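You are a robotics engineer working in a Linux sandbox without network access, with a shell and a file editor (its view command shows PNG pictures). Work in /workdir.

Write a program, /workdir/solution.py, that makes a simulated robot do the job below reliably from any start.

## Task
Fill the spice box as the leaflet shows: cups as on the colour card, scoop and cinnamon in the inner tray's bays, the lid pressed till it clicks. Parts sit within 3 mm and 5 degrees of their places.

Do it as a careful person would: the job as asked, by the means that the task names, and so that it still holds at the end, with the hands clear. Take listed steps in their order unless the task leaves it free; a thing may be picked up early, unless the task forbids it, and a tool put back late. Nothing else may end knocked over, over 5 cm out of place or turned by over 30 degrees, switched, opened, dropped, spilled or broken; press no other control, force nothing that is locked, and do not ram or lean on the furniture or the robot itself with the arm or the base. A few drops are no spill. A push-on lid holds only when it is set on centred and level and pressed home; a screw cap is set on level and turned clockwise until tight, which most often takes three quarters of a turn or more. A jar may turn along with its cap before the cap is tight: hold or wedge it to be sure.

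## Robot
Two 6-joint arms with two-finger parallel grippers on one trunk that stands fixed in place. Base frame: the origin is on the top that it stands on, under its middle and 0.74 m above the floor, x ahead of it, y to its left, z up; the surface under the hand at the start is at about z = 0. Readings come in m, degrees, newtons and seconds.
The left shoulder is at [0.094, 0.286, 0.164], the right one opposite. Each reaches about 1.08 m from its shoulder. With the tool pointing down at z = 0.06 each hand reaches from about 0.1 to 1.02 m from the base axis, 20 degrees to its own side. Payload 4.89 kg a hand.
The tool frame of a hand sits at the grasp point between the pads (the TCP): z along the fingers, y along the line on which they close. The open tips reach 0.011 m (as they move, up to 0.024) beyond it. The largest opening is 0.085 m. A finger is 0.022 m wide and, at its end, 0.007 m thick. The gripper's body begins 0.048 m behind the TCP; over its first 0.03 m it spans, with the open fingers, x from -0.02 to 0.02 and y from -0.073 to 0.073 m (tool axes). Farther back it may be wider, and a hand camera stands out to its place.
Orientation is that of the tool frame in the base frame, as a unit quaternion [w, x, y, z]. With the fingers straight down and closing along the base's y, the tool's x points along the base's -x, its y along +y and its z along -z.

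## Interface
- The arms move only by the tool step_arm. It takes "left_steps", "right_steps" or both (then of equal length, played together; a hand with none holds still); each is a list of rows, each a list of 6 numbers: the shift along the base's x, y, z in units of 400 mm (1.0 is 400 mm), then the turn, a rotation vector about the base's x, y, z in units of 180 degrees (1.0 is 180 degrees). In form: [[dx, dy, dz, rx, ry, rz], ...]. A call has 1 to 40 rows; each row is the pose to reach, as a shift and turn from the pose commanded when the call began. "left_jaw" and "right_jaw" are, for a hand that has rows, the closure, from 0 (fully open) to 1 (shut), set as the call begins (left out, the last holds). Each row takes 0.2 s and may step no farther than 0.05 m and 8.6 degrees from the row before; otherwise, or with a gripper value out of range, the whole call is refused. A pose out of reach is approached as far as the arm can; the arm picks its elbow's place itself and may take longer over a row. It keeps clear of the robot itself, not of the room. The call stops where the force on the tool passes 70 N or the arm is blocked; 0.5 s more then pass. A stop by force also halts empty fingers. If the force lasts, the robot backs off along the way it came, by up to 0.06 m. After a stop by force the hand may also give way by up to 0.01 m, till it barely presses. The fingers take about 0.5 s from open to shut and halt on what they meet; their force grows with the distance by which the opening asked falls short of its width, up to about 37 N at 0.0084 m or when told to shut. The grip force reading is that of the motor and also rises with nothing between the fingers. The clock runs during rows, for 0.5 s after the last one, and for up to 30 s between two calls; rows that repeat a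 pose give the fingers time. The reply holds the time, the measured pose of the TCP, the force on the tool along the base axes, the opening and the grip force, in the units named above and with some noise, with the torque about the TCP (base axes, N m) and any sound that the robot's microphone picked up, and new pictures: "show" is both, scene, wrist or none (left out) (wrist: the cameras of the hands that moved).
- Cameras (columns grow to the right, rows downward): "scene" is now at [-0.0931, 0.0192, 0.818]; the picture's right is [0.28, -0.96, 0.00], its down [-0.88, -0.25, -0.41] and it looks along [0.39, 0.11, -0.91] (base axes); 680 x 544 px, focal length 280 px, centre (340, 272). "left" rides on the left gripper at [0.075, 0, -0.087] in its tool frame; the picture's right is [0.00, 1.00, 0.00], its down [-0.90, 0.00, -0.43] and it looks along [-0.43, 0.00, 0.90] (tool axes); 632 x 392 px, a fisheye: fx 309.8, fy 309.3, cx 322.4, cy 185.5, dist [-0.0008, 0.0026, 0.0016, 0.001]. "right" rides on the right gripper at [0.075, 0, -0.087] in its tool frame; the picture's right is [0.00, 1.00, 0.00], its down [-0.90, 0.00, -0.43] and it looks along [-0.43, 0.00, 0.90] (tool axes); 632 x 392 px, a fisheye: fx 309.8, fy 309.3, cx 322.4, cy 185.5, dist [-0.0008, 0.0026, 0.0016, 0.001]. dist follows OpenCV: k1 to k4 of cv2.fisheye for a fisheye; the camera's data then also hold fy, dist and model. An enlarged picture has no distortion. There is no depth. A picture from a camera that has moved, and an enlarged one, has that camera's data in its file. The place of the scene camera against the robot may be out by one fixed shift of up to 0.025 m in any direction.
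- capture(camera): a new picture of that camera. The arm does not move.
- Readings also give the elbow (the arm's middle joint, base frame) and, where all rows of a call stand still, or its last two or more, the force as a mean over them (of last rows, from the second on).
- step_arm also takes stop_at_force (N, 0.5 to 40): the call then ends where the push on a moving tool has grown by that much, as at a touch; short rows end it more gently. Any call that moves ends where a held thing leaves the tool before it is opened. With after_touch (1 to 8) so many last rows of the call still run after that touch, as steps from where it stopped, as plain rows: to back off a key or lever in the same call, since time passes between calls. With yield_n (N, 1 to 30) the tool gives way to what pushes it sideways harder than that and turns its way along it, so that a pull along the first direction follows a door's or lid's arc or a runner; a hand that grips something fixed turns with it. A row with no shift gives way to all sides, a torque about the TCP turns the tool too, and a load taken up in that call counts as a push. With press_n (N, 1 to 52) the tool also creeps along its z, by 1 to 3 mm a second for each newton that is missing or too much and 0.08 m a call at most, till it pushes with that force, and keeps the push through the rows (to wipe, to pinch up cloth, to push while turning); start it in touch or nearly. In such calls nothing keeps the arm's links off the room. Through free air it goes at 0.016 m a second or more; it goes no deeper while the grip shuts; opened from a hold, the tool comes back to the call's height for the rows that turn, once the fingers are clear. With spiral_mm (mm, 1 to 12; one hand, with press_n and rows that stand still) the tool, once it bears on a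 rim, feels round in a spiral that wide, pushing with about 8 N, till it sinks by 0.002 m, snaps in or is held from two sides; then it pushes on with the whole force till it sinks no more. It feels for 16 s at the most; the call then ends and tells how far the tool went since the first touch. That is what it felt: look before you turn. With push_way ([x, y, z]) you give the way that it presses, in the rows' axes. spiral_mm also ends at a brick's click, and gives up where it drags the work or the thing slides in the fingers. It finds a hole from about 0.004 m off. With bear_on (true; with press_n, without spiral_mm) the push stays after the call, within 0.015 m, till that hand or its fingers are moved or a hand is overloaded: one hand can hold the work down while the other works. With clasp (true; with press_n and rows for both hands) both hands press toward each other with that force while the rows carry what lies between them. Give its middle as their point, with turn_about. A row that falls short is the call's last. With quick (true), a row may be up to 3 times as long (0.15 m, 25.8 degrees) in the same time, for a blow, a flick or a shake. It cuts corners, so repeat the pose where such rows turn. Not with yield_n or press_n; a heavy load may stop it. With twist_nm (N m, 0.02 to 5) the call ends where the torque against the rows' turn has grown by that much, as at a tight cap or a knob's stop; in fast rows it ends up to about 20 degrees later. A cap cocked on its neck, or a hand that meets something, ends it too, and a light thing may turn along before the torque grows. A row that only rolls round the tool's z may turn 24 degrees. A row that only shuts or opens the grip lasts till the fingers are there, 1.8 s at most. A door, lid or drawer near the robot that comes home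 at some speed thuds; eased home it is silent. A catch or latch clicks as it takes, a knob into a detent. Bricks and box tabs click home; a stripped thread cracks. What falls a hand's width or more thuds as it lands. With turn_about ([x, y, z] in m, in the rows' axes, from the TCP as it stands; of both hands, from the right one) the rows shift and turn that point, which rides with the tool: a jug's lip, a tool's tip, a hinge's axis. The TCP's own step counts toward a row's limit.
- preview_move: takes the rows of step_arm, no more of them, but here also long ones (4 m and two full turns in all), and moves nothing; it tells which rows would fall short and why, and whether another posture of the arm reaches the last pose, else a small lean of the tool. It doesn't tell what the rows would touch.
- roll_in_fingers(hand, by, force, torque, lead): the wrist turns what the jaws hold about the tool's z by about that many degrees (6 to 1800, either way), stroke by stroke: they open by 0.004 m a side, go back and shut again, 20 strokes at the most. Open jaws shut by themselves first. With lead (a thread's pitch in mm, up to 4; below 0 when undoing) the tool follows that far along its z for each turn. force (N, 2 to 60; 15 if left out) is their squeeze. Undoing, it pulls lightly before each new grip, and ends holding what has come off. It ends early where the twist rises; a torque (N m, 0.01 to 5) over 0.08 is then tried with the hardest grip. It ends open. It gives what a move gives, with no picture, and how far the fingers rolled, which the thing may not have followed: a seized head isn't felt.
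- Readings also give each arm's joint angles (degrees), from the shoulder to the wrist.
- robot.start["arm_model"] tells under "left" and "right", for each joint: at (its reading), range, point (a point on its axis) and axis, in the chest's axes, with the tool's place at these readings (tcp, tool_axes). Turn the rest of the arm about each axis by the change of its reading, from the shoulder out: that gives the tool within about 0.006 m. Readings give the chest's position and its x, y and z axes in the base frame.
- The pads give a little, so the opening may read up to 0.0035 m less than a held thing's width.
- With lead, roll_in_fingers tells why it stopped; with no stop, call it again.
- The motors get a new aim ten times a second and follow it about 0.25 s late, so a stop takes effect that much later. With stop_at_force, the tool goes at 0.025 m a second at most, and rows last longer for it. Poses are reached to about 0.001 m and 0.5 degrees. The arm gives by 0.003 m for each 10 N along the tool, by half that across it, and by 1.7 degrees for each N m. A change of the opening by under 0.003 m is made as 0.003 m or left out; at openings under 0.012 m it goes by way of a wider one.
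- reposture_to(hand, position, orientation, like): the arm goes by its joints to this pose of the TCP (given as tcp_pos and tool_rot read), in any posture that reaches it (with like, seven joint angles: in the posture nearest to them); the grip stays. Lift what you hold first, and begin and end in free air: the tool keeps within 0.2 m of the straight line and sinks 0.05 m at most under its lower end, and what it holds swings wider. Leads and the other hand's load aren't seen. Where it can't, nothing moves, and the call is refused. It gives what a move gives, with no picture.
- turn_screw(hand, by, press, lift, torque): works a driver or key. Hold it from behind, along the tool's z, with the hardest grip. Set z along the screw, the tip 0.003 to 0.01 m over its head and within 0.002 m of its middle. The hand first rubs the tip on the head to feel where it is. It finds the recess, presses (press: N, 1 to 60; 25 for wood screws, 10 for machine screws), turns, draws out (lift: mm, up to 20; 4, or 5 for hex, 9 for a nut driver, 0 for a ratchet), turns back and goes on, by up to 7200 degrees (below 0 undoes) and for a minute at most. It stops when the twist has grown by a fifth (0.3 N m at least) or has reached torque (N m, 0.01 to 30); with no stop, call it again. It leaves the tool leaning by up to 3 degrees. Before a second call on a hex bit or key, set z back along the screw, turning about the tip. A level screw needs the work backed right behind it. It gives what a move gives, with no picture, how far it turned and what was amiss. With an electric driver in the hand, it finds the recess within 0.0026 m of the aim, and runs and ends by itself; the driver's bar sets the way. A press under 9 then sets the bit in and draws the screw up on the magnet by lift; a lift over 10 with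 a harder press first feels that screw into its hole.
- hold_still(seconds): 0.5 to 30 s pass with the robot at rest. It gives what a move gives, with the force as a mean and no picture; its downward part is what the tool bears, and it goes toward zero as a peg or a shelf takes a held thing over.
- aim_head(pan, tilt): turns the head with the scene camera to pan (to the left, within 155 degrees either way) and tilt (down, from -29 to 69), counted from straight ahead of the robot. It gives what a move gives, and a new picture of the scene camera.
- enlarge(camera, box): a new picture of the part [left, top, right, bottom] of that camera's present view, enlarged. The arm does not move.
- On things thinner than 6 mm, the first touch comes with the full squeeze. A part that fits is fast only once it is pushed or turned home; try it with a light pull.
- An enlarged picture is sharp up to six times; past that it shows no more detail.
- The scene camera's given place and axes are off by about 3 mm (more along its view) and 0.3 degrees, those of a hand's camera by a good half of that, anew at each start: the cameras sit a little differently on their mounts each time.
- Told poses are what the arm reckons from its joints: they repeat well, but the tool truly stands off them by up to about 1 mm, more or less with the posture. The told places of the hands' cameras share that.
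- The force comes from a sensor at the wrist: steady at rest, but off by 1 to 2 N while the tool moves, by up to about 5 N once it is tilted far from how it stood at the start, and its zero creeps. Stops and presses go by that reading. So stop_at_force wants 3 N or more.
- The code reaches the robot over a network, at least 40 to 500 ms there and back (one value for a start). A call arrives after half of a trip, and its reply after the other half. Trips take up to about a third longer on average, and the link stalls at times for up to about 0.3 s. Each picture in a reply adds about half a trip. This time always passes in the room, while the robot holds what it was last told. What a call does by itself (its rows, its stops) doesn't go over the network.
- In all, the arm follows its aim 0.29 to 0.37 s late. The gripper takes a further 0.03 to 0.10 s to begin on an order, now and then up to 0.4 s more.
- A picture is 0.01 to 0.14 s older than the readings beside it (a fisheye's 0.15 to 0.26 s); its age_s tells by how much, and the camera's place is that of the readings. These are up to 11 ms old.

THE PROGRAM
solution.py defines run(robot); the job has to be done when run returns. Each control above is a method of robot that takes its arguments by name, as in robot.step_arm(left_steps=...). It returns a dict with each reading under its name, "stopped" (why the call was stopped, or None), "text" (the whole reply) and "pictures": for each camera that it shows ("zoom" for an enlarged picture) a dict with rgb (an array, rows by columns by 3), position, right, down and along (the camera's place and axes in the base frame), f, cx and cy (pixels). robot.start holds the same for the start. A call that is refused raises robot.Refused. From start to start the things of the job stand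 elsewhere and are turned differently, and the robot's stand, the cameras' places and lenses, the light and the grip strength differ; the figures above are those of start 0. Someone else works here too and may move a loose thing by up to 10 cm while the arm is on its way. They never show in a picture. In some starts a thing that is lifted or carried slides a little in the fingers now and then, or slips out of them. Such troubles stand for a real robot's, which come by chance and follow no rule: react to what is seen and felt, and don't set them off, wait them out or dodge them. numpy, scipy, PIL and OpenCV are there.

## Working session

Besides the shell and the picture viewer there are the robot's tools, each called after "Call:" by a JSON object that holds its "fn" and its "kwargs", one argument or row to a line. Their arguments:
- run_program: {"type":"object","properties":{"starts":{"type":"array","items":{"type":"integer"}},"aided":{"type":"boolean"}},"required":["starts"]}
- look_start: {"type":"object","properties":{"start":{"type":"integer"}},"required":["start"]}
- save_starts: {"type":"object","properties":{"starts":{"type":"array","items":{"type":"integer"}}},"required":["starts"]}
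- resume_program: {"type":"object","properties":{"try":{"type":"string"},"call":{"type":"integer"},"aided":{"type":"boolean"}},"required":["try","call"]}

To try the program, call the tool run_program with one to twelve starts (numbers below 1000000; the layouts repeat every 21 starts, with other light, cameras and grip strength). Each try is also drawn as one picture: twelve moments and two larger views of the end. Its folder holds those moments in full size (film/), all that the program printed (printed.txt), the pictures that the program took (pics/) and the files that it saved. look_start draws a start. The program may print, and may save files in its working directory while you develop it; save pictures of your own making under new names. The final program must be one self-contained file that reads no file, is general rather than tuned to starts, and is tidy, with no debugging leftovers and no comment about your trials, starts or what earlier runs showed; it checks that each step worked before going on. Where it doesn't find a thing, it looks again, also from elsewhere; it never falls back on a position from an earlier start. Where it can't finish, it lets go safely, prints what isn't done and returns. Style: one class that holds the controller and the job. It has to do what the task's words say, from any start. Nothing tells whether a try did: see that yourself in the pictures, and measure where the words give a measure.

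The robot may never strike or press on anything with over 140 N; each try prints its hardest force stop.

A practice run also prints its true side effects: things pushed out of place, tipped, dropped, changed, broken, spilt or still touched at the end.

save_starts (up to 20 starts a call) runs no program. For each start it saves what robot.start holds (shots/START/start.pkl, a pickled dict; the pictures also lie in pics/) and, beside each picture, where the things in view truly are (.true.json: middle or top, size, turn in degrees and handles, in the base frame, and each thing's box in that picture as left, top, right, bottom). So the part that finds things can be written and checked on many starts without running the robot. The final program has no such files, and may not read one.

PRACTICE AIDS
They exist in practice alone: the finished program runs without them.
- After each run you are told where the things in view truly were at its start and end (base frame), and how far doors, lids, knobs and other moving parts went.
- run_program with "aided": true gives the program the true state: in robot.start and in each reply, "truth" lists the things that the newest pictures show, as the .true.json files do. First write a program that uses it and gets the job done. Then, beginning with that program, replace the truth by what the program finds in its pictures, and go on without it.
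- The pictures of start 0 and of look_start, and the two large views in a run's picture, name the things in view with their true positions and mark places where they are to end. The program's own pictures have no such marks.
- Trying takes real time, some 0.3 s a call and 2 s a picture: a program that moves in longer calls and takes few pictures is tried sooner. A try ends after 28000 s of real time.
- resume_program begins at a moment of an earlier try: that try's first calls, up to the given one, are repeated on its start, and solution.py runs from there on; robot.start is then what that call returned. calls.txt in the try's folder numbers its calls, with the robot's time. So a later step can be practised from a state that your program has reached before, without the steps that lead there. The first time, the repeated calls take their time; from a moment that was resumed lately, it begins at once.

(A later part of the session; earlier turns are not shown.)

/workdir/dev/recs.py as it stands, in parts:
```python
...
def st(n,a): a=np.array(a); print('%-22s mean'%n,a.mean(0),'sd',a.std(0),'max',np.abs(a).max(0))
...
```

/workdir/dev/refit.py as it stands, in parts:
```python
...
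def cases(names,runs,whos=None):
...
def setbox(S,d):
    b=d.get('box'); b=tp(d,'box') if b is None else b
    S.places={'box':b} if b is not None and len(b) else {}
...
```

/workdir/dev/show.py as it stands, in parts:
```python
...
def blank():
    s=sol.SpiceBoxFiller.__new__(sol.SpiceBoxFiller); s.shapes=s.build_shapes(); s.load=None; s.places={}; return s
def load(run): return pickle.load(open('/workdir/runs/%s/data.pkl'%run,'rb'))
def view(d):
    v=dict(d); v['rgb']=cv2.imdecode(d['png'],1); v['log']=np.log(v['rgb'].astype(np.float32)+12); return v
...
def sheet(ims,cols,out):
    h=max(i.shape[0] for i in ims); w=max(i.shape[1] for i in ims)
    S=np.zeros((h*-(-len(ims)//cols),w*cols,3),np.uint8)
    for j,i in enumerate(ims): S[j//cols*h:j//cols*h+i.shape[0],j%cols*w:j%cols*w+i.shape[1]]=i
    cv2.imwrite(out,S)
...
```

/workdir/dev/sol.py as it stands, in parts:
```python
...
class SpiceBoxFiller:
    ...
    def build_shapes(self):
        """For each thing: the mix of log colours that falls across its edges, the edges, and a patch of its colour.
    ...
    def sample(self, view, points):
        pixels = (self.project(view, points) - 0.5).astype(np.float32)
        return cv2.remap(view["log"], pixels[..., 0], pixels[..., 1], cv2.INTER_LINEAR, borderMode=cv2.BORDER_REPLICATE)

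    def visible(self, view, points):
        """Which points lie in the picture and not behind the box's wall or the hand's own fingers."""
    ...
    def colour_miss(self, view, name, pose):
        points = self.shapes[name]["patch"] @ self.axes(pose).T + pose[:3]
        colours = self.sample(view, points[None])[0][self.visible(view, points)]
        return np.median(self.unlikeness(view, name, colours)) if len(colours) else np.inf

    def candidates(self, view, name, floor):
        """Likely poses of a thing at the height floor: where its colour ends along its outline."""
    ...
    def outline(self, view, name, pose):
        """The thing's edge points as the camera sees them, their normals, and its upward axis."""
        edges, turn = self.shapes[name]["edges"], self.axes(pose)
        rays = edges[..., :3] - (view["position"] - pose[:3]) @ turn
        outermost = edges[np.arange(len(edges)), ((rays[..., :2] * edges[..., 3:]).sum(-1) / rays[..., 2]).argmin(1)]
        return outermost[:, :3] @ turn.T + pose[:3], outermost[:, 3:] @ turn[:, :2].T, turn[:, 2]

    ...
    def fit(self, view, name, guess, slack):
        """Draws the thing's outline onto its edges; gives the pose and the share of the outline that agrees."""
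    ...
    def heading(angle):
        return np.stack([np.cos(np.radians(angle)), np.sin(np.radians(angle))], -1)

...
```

```bash
cd /workdir; grep -B7 -A8 "JUMP cumin" runs/019_start8/log.txt | cut -c1-150 | sed -n 5,17p; echo; for s in 1 3 12; do grep -B7 "SET ASIDE" runs/019_start$s/log.txt | cut -c1-165; echo; done; grep "cumin" runs/019_start11/log.txt | cut -c1-150; sed -n '/PICK scoop/,$p' runs/019_start6/log.txt | head -8 | cut -c1-150; grep "inspect box" runs/019_start{3,4,6,10,12}/log.txt | grep -v "q [1].00" | cut -c1-170 | tail -22
```

```text
 155  225.9   fit #47 inspect turmeric [0.1437 0.0431 0.0039 -105 -0] q 0.78 d(-1.0 -0.4 -0.1 -0.0 -0.0 -0.0) err(-0.3 -1.9 -0.1) col 1.1
 155  225.9   inspect salt(1.0 -1.6) card(0.1 -0.3) chil(0.5 -1.7) turm(-1.0 -0.4)
 157  225.9 PICK cumin left w 0.03 [0.4585 0.3023 0.0498 -60 0]
 158  225.9   JUMP cumin cup [0.456, 0.302, 0.019] 17.0 -> [0.449, 0.362, 0.019] 17.0 tilt 0
 159  231.0   JUMP cumin cup [0.449, 0.362, 0.019] 17.0 -> [0.446, 0.391, 0.019] 17.0 tilt 0
 159  231.0   fit #48 pick cumin [0.4586 0.3018 0.0000 -0 -0] q 0.00 d(0.1 -0.5 0.0 0.0 -0.0 -0.0) err(12.6 -89.2 0.0) col 1.4
 159  231.0   picked False w 0.0071 dz 25.0
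 159  231.0 LOCATE cumin
 164  235.9   fit #50 find cumin [0.4452 0.3896 0.0006 -0 0] q 0.99 d(-0.1 0.1 0.6 -0.0 0.0 0.0) err(-0.8 -1.4 0.6) col 1.0
 166  235.9 PICK cumin left w 0.03 [0.4452 0.3896 0.0498 -60 0]
 168  240.3   fit #51 pick cumin [0.4449 0.3910 0.0002 -0 -0] q 0.98 d(-0.2 1.5 0.2 0.0 -0.0 -0.0) err(-1.1 0.0 0.2) col 0.9
 172  246.5   fit #52 pick cumin [0.4440 0.3906 0.0007 -0 -0] q 0.86 d(-1.0 -0.4 0.7 -0.0 -0.0 -0.0) err(-1.0 -0.4 0.7 TILT 2) col 1.3
 172  246.5   picked True w 0.0308 dz -0.3

  77   88.2 PICK salt left w 0.03 [0.1476 0.1993 0.0538 -75 0]
  79   90.7   fit #35 pick salt [0.1477 0.1991 0.0039 -0 -0] q 0.68 d(0.1 -0.2 -0.1 -0.0 -0.0 0.0) err(-0.3 0.1 -0.1) col 0.7
  83   96.0   fit #36 pick salt [0.1488 0.2010 0.0042 -0 0] q 0.45 d(1.1 1.9 0.2 -0.0 0.0 -0.0) err(0.8 2.0 0.2) col 3.6
  83   96.0   fit #36 pick box [0.1459 0.1983 0.0008 -0 -0] q 1.00 d(0.2 0.4 0.8 -0.0 -0.0 0.0) err(-0.1 0.3 0.8) col 1.5
  83   96.0   picked True w 0.0308 dz 0.2
  83   96.0   to [0.1458 0.1979 0.0538 -75 0] 
  86   99.2   fit #37 check_load salt [0.1452 0.1984 0.0905 -0 -0] q 0.46 d(-0.7 1.0 0.1 0.0 -0.0 -0.0) err(-0.8 1.4 0.5) col 2.4
  86   99.2 SET ASIDE

 290  425.3 PICK cinnamon left w 0.072 [0.3713 -0.2896 0.0229 -174 5]
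 292  432.1   fit #81 pick cinnamon [0.3730 -0.2907 0.0003 97 0] q 0.93 d(0.8 -1.3 0.3 0.5 0.0 0.0) err(-1.0 0.3 0.3 -0.2deg) col 1.5
 296  438.4   fit #82 pick cinnamon [0.3728 -0.2893 -0.0001 97 -0] q 0.95 d(-0.3 1.4 -0.1 -0.2 -0.0 0.0) err(-1.2 0.7 -0.1 -0.4deg) col 1.6
 296  438.4   picked True w 0.072 dz -0.3
 296  438.4   to [0.3276 0.1089 0.0679 -180 5] 
 299  445.1   fit #83 check_load cinnamon [0.3281 0.1091 0.0895 90 -0] q 0.90 d(-0.2 -0.3 -0.2 0.0 -0.0 0.0) err(-0.9 1.1 0.5 0.3deg) col 1.6
 299  445.1   fit #83 place box [0.2823 0.1081 0.0002 -0 -0] q 0.49 d(-3.8 -1.1 0.2 -0.0 -0.0 -0.0) err(-3.7 -0.9 0.2) col 2.7
 299  445.1 SET ASIDE

 331  449.8 PICK scoop right w 0.074 [0.2538 0.0811 0.0659 -6 0]
 333  454.0   fit #96 pick scoop [0.2557 0.0815 0.0451 -92 0] q 0.81 d(1.9 0.3 0.1 3.6 0.0 0.0) err(0.7 1.5 0.1 1.7deg) col 0.3
 337  459.2   fit #97 pick scoop [0.2553 0.0833 0.0451 -93 0] q 0.76 d(-0.4 1.9 0.1 -0.5 0.0 0.0) err(0.3 1.3 0.1 1.2deg) col 0.4
 337  459.2   picked True w 0.074 dz 1.1
 337  459.2   to [0.2499 0.0776 0.0659 -0 0] 
 340  462.4   fit #98 check_load scoop [0.2490 0.0763 0.0895 -94 -0] q 0.65 d(-1.3 -0.1 0.1 -4.2 0.0 0.0) err(-1.0 1.3 0.5 -2.5deg) col 0.6
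 340  462.4   fit #98 place box [0.2940 0.0798 -0.0001 -0 0] q 0.47 d(2.1 2.1 -0.1 0.0 0.0 -0.0) err(2.0 2.8 -0.1) col 1.5
 340  462.4 SET ASIDE

 288  491.8 PICK scoop right w 0.012 [0.2474 -0.3489 0.0327 3 15]
 290  498.3   fit #87 pick scoop [0.2345 -0.3485 0.0003 3 0] q 1.00 d(-2.4 0.9 0.3 0.7 0.0 -0.0) err(-0.5 -0.5 0.3 0.4deg) col 0.5
 294  505.8   fit #88 pick scoop [0.2347 -0.3488 0.0003 3 0] q 1.00 d(0.2 -0.3 0.3 0.1 0.0 0.0) err(-0.3 -0.8 0.3 0.5deg) col 2.1
 294  505.8   picked True w 0.012 dz -0.9
 294  505.8   to [0.2300 -0.0105 0.0777 -90 15] 
 297  512.7   fit #89 check_load scoop [0.2299 -0.0004 0.0907 -90 0] q 1.00 d(-0.3 -0.7 0.2 0.1 0.0 -0.0) err(-1.1 -0.4 0.7 0.1deg) col 2.7
 297  512.7   fit #89 place box [0.2733 -0.0008 0.0002 -0 -0] q 0.64 d(0.5 0.3 0.2 -0.0 -0.0 -0.0) err(0.3 0.2 0.2) col 5.6
 300  517.7   STOP stopped in row 5 (right hand): the force on the tool changed by as much as  [0.2315, -0.0092, 0.077] [0.4, -0.2, 1.1] 0.012
runs/019_start4/log.txt: 292  429.1   fit #84 inspect box [0.2986 0.0986 -0.0001 0 -0] q 0.68 d(0.4 -0.0 -0.1 0.0 -0.0 -0.0) err(0.6 -1.4 -0.1) col 4.9
runs/019_start4/log.txt: 312  460.2   fit #89 inspect box [0.2987 0.0984 -0.0002 0 -0] q 0.64 d(0.7 -0.1 -0.2 -0.0 -0.0 0.0) err(0.7 -1.6 -0.2) col 5.1
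runs/019_start4/log.txt: 333  488.4   fit #94 inspect box [0.2986 0.0985 -0.0001 0 -0] q 0.66 d(0.7 -0.3 -0.1 0.0 -0.0 -0.0) err(0.6 -1.5 -0.1) col 4.6
runs/019_start4/log.txt: 353  515.4   fit #99 inspect box [0.2988 0.0986 -0.0002 0 0] q 0.67 d(0.6 0.0 -0.2 -0.0 0.0 0.0) err(0.8 -1.4 -0.2) col 4.7
runs/019_start6/log.txt: 307  531.3   fit #91 inspect box [0.2730 -0.0008 -0.0003 -0 -0] q 0.67 d(-0.4 -0.0 -0.3 0.0 -0.0 -0.0) err(-0.0 0.2 -0.3) col 4.2
runs/019_start12/log.txt: 289  397.9   fit #85 inspect box [0.2919 0.0778 0.0000 -0 0] q 0.72 d(4.9 2.9 0.0 -0.0 0.0 -0.0) err(-0.1 0.8 0.0) col 5.4
runs/019_start12/log.txt: 309  422.8   fit #90 inspect box [0.2919 0.0779 -0.0002 -0 -0] q 0.72 d(0.8 -0.0 -0.2 -0.0 -0.0 -0.0) err(-0.1 0.9 -0.2) col 5.3
runs/019_start12/log.txt: 329  449.8   fit #95 inspect box [0.2919 0.0776 -0.0002 -0 -0] q 0.68 d(-1.6 -0.6 -0.2 -0.0 -0.0 0.0) err(-0.1 0.6 -0.2) col 4.8
```

```bash
cd /workdir; python - <<'E'
import sys; sys.path.insert(0,'dev')
import show,cv2,numpy as np,refit
S=show.blank(); ims=[]
for r,i in (('019_start3',83),('019_start12',98),('019_start1',37),('019_start4',98)):
    d=show.load(r)[i]; v=show.view(d); refit.setbox(S,d)
    im=cv2.resize(v['rgb'][...,::-1],None,fx=1.6,fy=1.6,interpolation=cv2.INTER_CUBIC); ims.append(im[60:530,190:822].copy())
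D=show.load('019_start11')
for d in D:
    if d.get('model')=='fisheye' and refit.tp(d,'cumin') is not None and len(ims)<6:
        v=show.view(d); v['wood']=d['wood']; t=refit.tp(d,'cumin'); S.places={}
        if v['wood'] is None or not S.visible(v,t[None,:3])[0] or np.hypot(*(t[:2]-v['position'][:2]))>.25: continue
        p,q=S.fit(v,'cumin',t,show.sol.STANDING); print(d['id'],'q',q,'col',S.colour_miss(v,'cumin',p),[c[:2].round(3) for c in S.candidates(v,'cumin',0)],v['wood'],np.median(S.sample(v,(S.shapes['cumin']['patch']+t[:3])[None])[0]@show.sol.TINT,0)-v['wood'])
        ims.append(v['rgb'][...,::-1].copy())
show.sheet(ims,2,'pics/a.png')
E
```

```text
16 q 0.9166666666666666 col 0.9472264150276548 [array([0.404, 0.354]), array([0.126, 0.116]), array([ 0.364, -0.002]), array([0.416, 0.26 ]), array([0.408, 0.096])] [0.26062965 0.26767588 4.409558  ] [ 0.00665855  0.10581386 -0.31015253]
18 q 0.84375 col 0.9696682182028038 [array([0.071, 0.065]), array([0.073, 0.463]), array([0.427, 0.397]), array([0.395, 0.443]), array([0.129, 0.127])] [0.27801514 0.29243517 4.383482  ] [-0.00829172  0.10978031 -0.26969862]
```

View /workdir/pics/a.png

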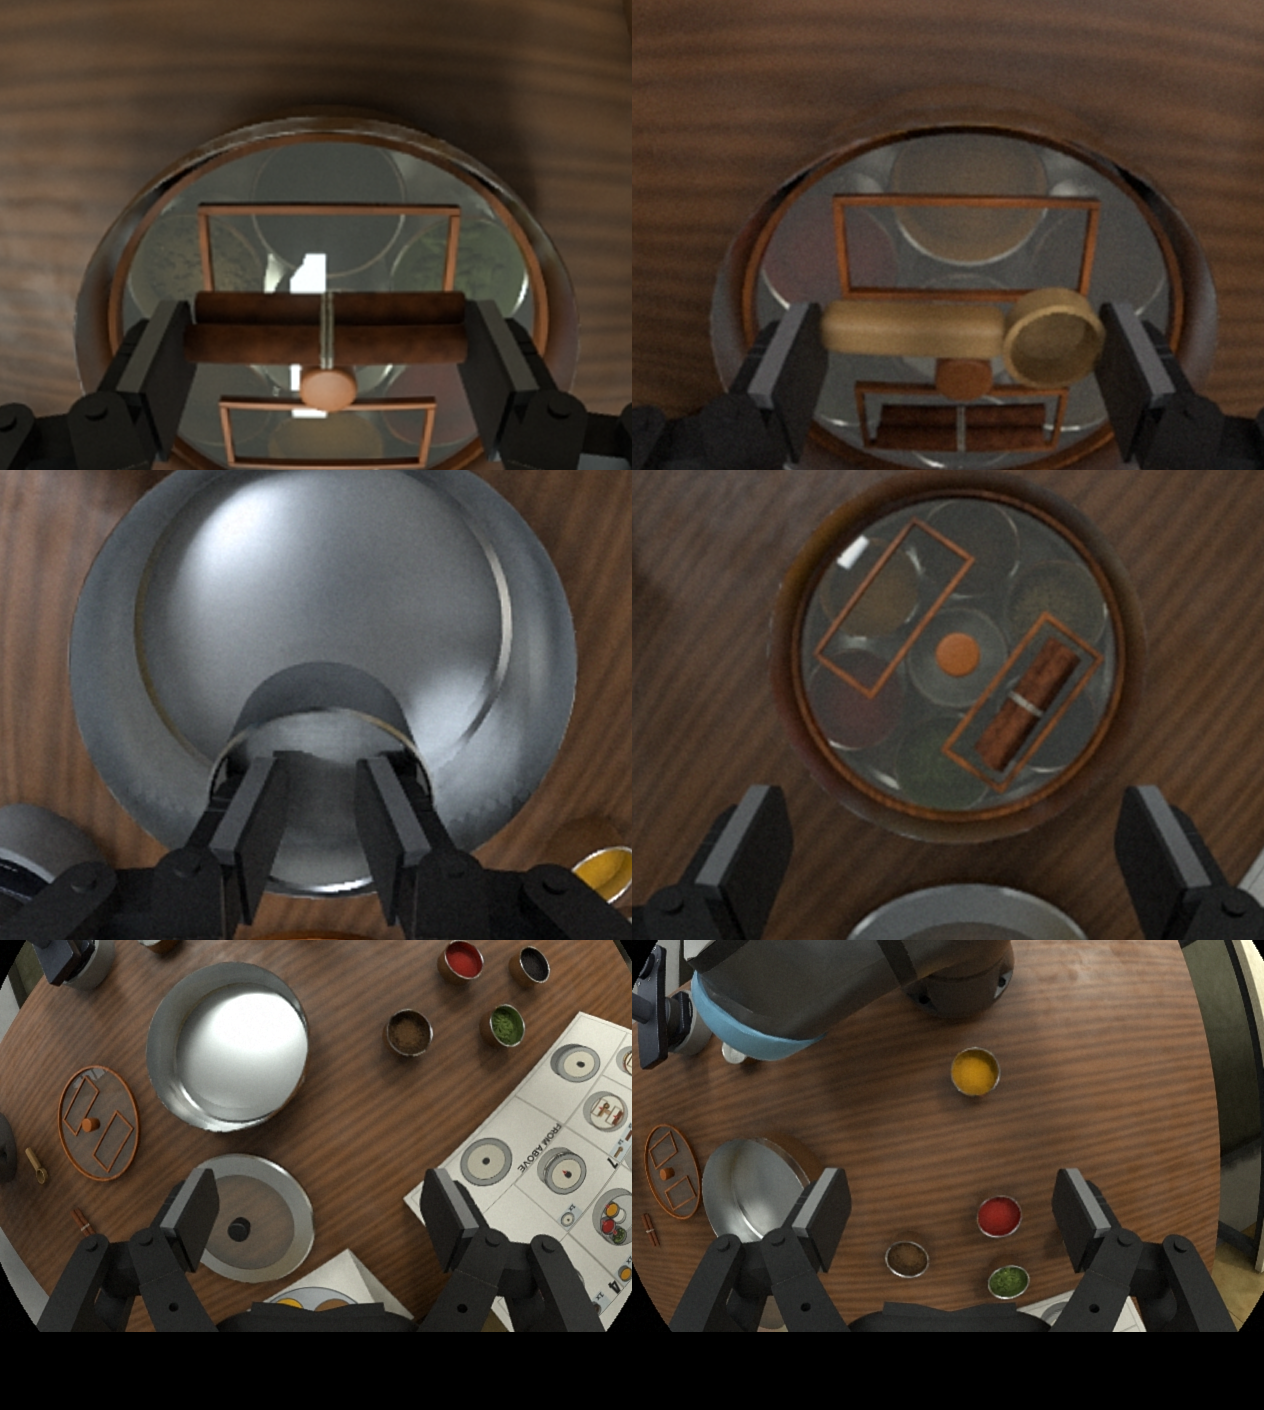

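```bash
cd /workdir; nproc; cat >> dev/recs.py <<'E'
G=[r for r in C if abs(r['open'][1]-r['down'][1])<1]
for k in (0,.3,.5,.7,1): st('final+%.1f seen'%k,[r['fin']+k*r['seen'][:2] for r in G])
E
python dev/recs.py '019*' | tail -5
cat > dev/t_box.py <<'E'
import sys; sys.path.insert(0,'/workdir/dev')
import show,refit,sol,numpy as np,collections
from scipy import ndimage
from multiprocessing import Pool
class T(sol.SpiceBoxFiller):
    def trace(self, view, name, pose, reach):
        points, normals, up = self.outline(view, name, pose)
        steps = np.arange(-reach - 0.002, reach + 0.0021, 0.0002)
        along = np.cross(normals, up)
        probes = points[:, None] + steps[:, None] * normals[:, None]
        profile = np.mean([self.sample(view, probes + aside * along[:, None]) for aside in (-0.001, 0, 0.001)], 0)
        g=-5*ndimage.gaussian_filter1d(profile,2.5,order=1,axis=1)
        fall=self.fn(g)
        fall *= ((fall > np.roll(fall, 1, 1)) & (fall >= np.roll(fall, -1, 1)) & (fall > 0) & (np.abs(steps) <= reach) & self.visible(view, probes))
        found = np.arange(len(points)), (fall * np.exp(-(steps / reach) ** 2)).argmax(1)
        planes = np.cross(probes[found] - view["position"], along)
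        planes /= np.linalg.norm(planes, axis=1, keepdims=True)
        misses = (planes * (points - view["position"])).sum(1)
        seen = self.visible(view, points)
        return points[seen], planes[seen], misses[seen], fall[found][seen]
m=np.array([-1,0,1.])
FN={'signed':lambda g:g@m,'abs':lambda g:abs(g@m),'norm':lambda g:np.hypot(g@m,.5*g[...,1]),'s+b':lambda g:np.hypot(np.maximum(g@m,0),.4*g[...,1])}
def one(run):
    S=T.__new__(T); S.shapes=S.build_shapes(); out=[]; rng=np.random.default_rng(0)
    for r,d,v,f in refit.cases(['box'],[run],('inspect','place')):
        t=refit.tp(d,'box'); tr=refit.tp(d,'tray'); refit.setbox(S,d); tray=tr is not None and tr[2]>.03 and np.hypot(*(tr-t)[:2])<.02
        if not tray and rng.random()<.6: continue
        S.fn=FN['signed']; ref=t.copy(); ref[3]=0
        if tray: ref[:2]+=(S.fit(v,'tray',tr,sol.STANDING)[0]-tr)[:2]
        else: ref[:2]=f[4][:2]
        g=ref+[*rng.normal(0,.0015,2),0,0,0,0]; w=ref+[*.02*S.heading(rng.uniform(0,360)),0,0,0,0]
        for k,fn in FN.items():
            S.fn=fn; p,q=S.fit(v,'box',g,sol.STANDING); out.append(((f[0],tray,k),(np.hypot(*(p-ref)[:2])*1e3,q,S.fit(v,'box',w,sol.STANDING)[1])))
    return out
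import glob,os
A=collections.defaultdict(list)
for o in Pool().map(one,[os.path.basename(p) for p in glob.glob('/workdir/runs/019*')+glob.glob('/workdir/runs/017*')]):
    for k,x in o: A[k].append(x)
for k in sorted(A): a=np.array(A[k]); print(k,len(a),'err med %.2f max %.2f | q min %.2f med %.2f | wrong q max %.2f'%(np.median(a[:,0]),a[:,0].max(),a[:,1].min(),np.median(a[:,1]),a[:,2].max()))
E
OMP_NUM_THREADS=1 python dev/t_box.py
```

```text
2
final+0.0 seen         mean [0.3 0.2] sd [0.8 0.9] max [2.3 2.4]
final+0.3 seen         mean [0.2 0.1] sd [0.8 0.9] max [2.3 2.1]
final+0.5 seen         mean [0.1 0.1] sd [0.9 0.9] max [2.2 2.3]
final+0.7 seen         mean [-0.  0.] sd [0.9 0.9] max [2.2 2.5]
final+1.0 seen         mean [-0.2 -0. ] sd [1. 1.] max [2.7 2.8]
('inspect', np.False_, 'abs') 66 err med 0.00 max 0.02 | q min 1.00 med 1.00 | wrong q max 0.20
('inspect', np.False_, 'norm') 66 err med 0.02 max 0.06 | q min 1.00 med 1.00 | wrong q max 0.33
('inspect', np.False_, 's+b') 66 err med 0.01 max 0.05 | q min 1.00 med 1.00 | wrong q max 0.27
('inspect', np.False_, 'signed') 66 err med 0.00 max 0.01 | q min 1.00 med 1.00 | wrong q max 0.20
('inspect', np.True_, 'abs') 16 err med 4.29 max 7.70 | q min 0.40 med 0.64 | wrong q max 0.43
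('inspect', np.True_, 'norm') 16 err med 4.56 max 7.66 | q min 0.33 med 0.69 | wrong q max 0.46
('inspect', np.True_, 's+b') 16 err med 5.14 max 7.48 | q min 0.25 med 0.59 | wrong q max 0.41
('inspect', np.True_, 'signed') 16 err med 5.49 max 7.87 | q min 0.15 med 0.27 | wrong q max 0.28
('place', np.False_, 'abs') 44 err med 0.01 max 0.10 | q min 0.82 med 0.99 | wrong q max 0.35
('place', np.False_, 'norm') 44 err med 0.04 max 0.31 | q min 0.89 med 0.99 | wrong q max 0.39
('place', np.False_, 's+b') 44 err med 0.03 max 0.30 | q min 0.88 med 0.99 | wrong q max 0.36
('place', np.False_, 'signed') 44 err med 0.01 max 0.07 | q min 0.77 med 0.99 | wrong q max 1.00
('place', np.True_, 'abs') 12 err med 4.53 max 6.78 | q min 0.50 med 0.87 | wrong q max 0.49
('place', np.True_, 'norm') 12 err med 4.53 max 7.46 | q min 0.55 med 0.95 | wrong q max 0.55
('place', np.True_, 's+b') 12 err med 4.55 max 7.21 | q min 0.46 med 0.94 | wrong q max 0.49
('place', np.True_, 'signed') 12 err med 4.55 max 7.03 | q min 0.28 med 0.90 | wrong q max 0.36
```

```bash
cd /workdir; ls; wc -l dev/sol.py dev/hook.py
```

```text
dev
pics
runs
shots
solution.py
start0
  845 dev/sol.py
   86 dev/hook.py
  931 total
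```

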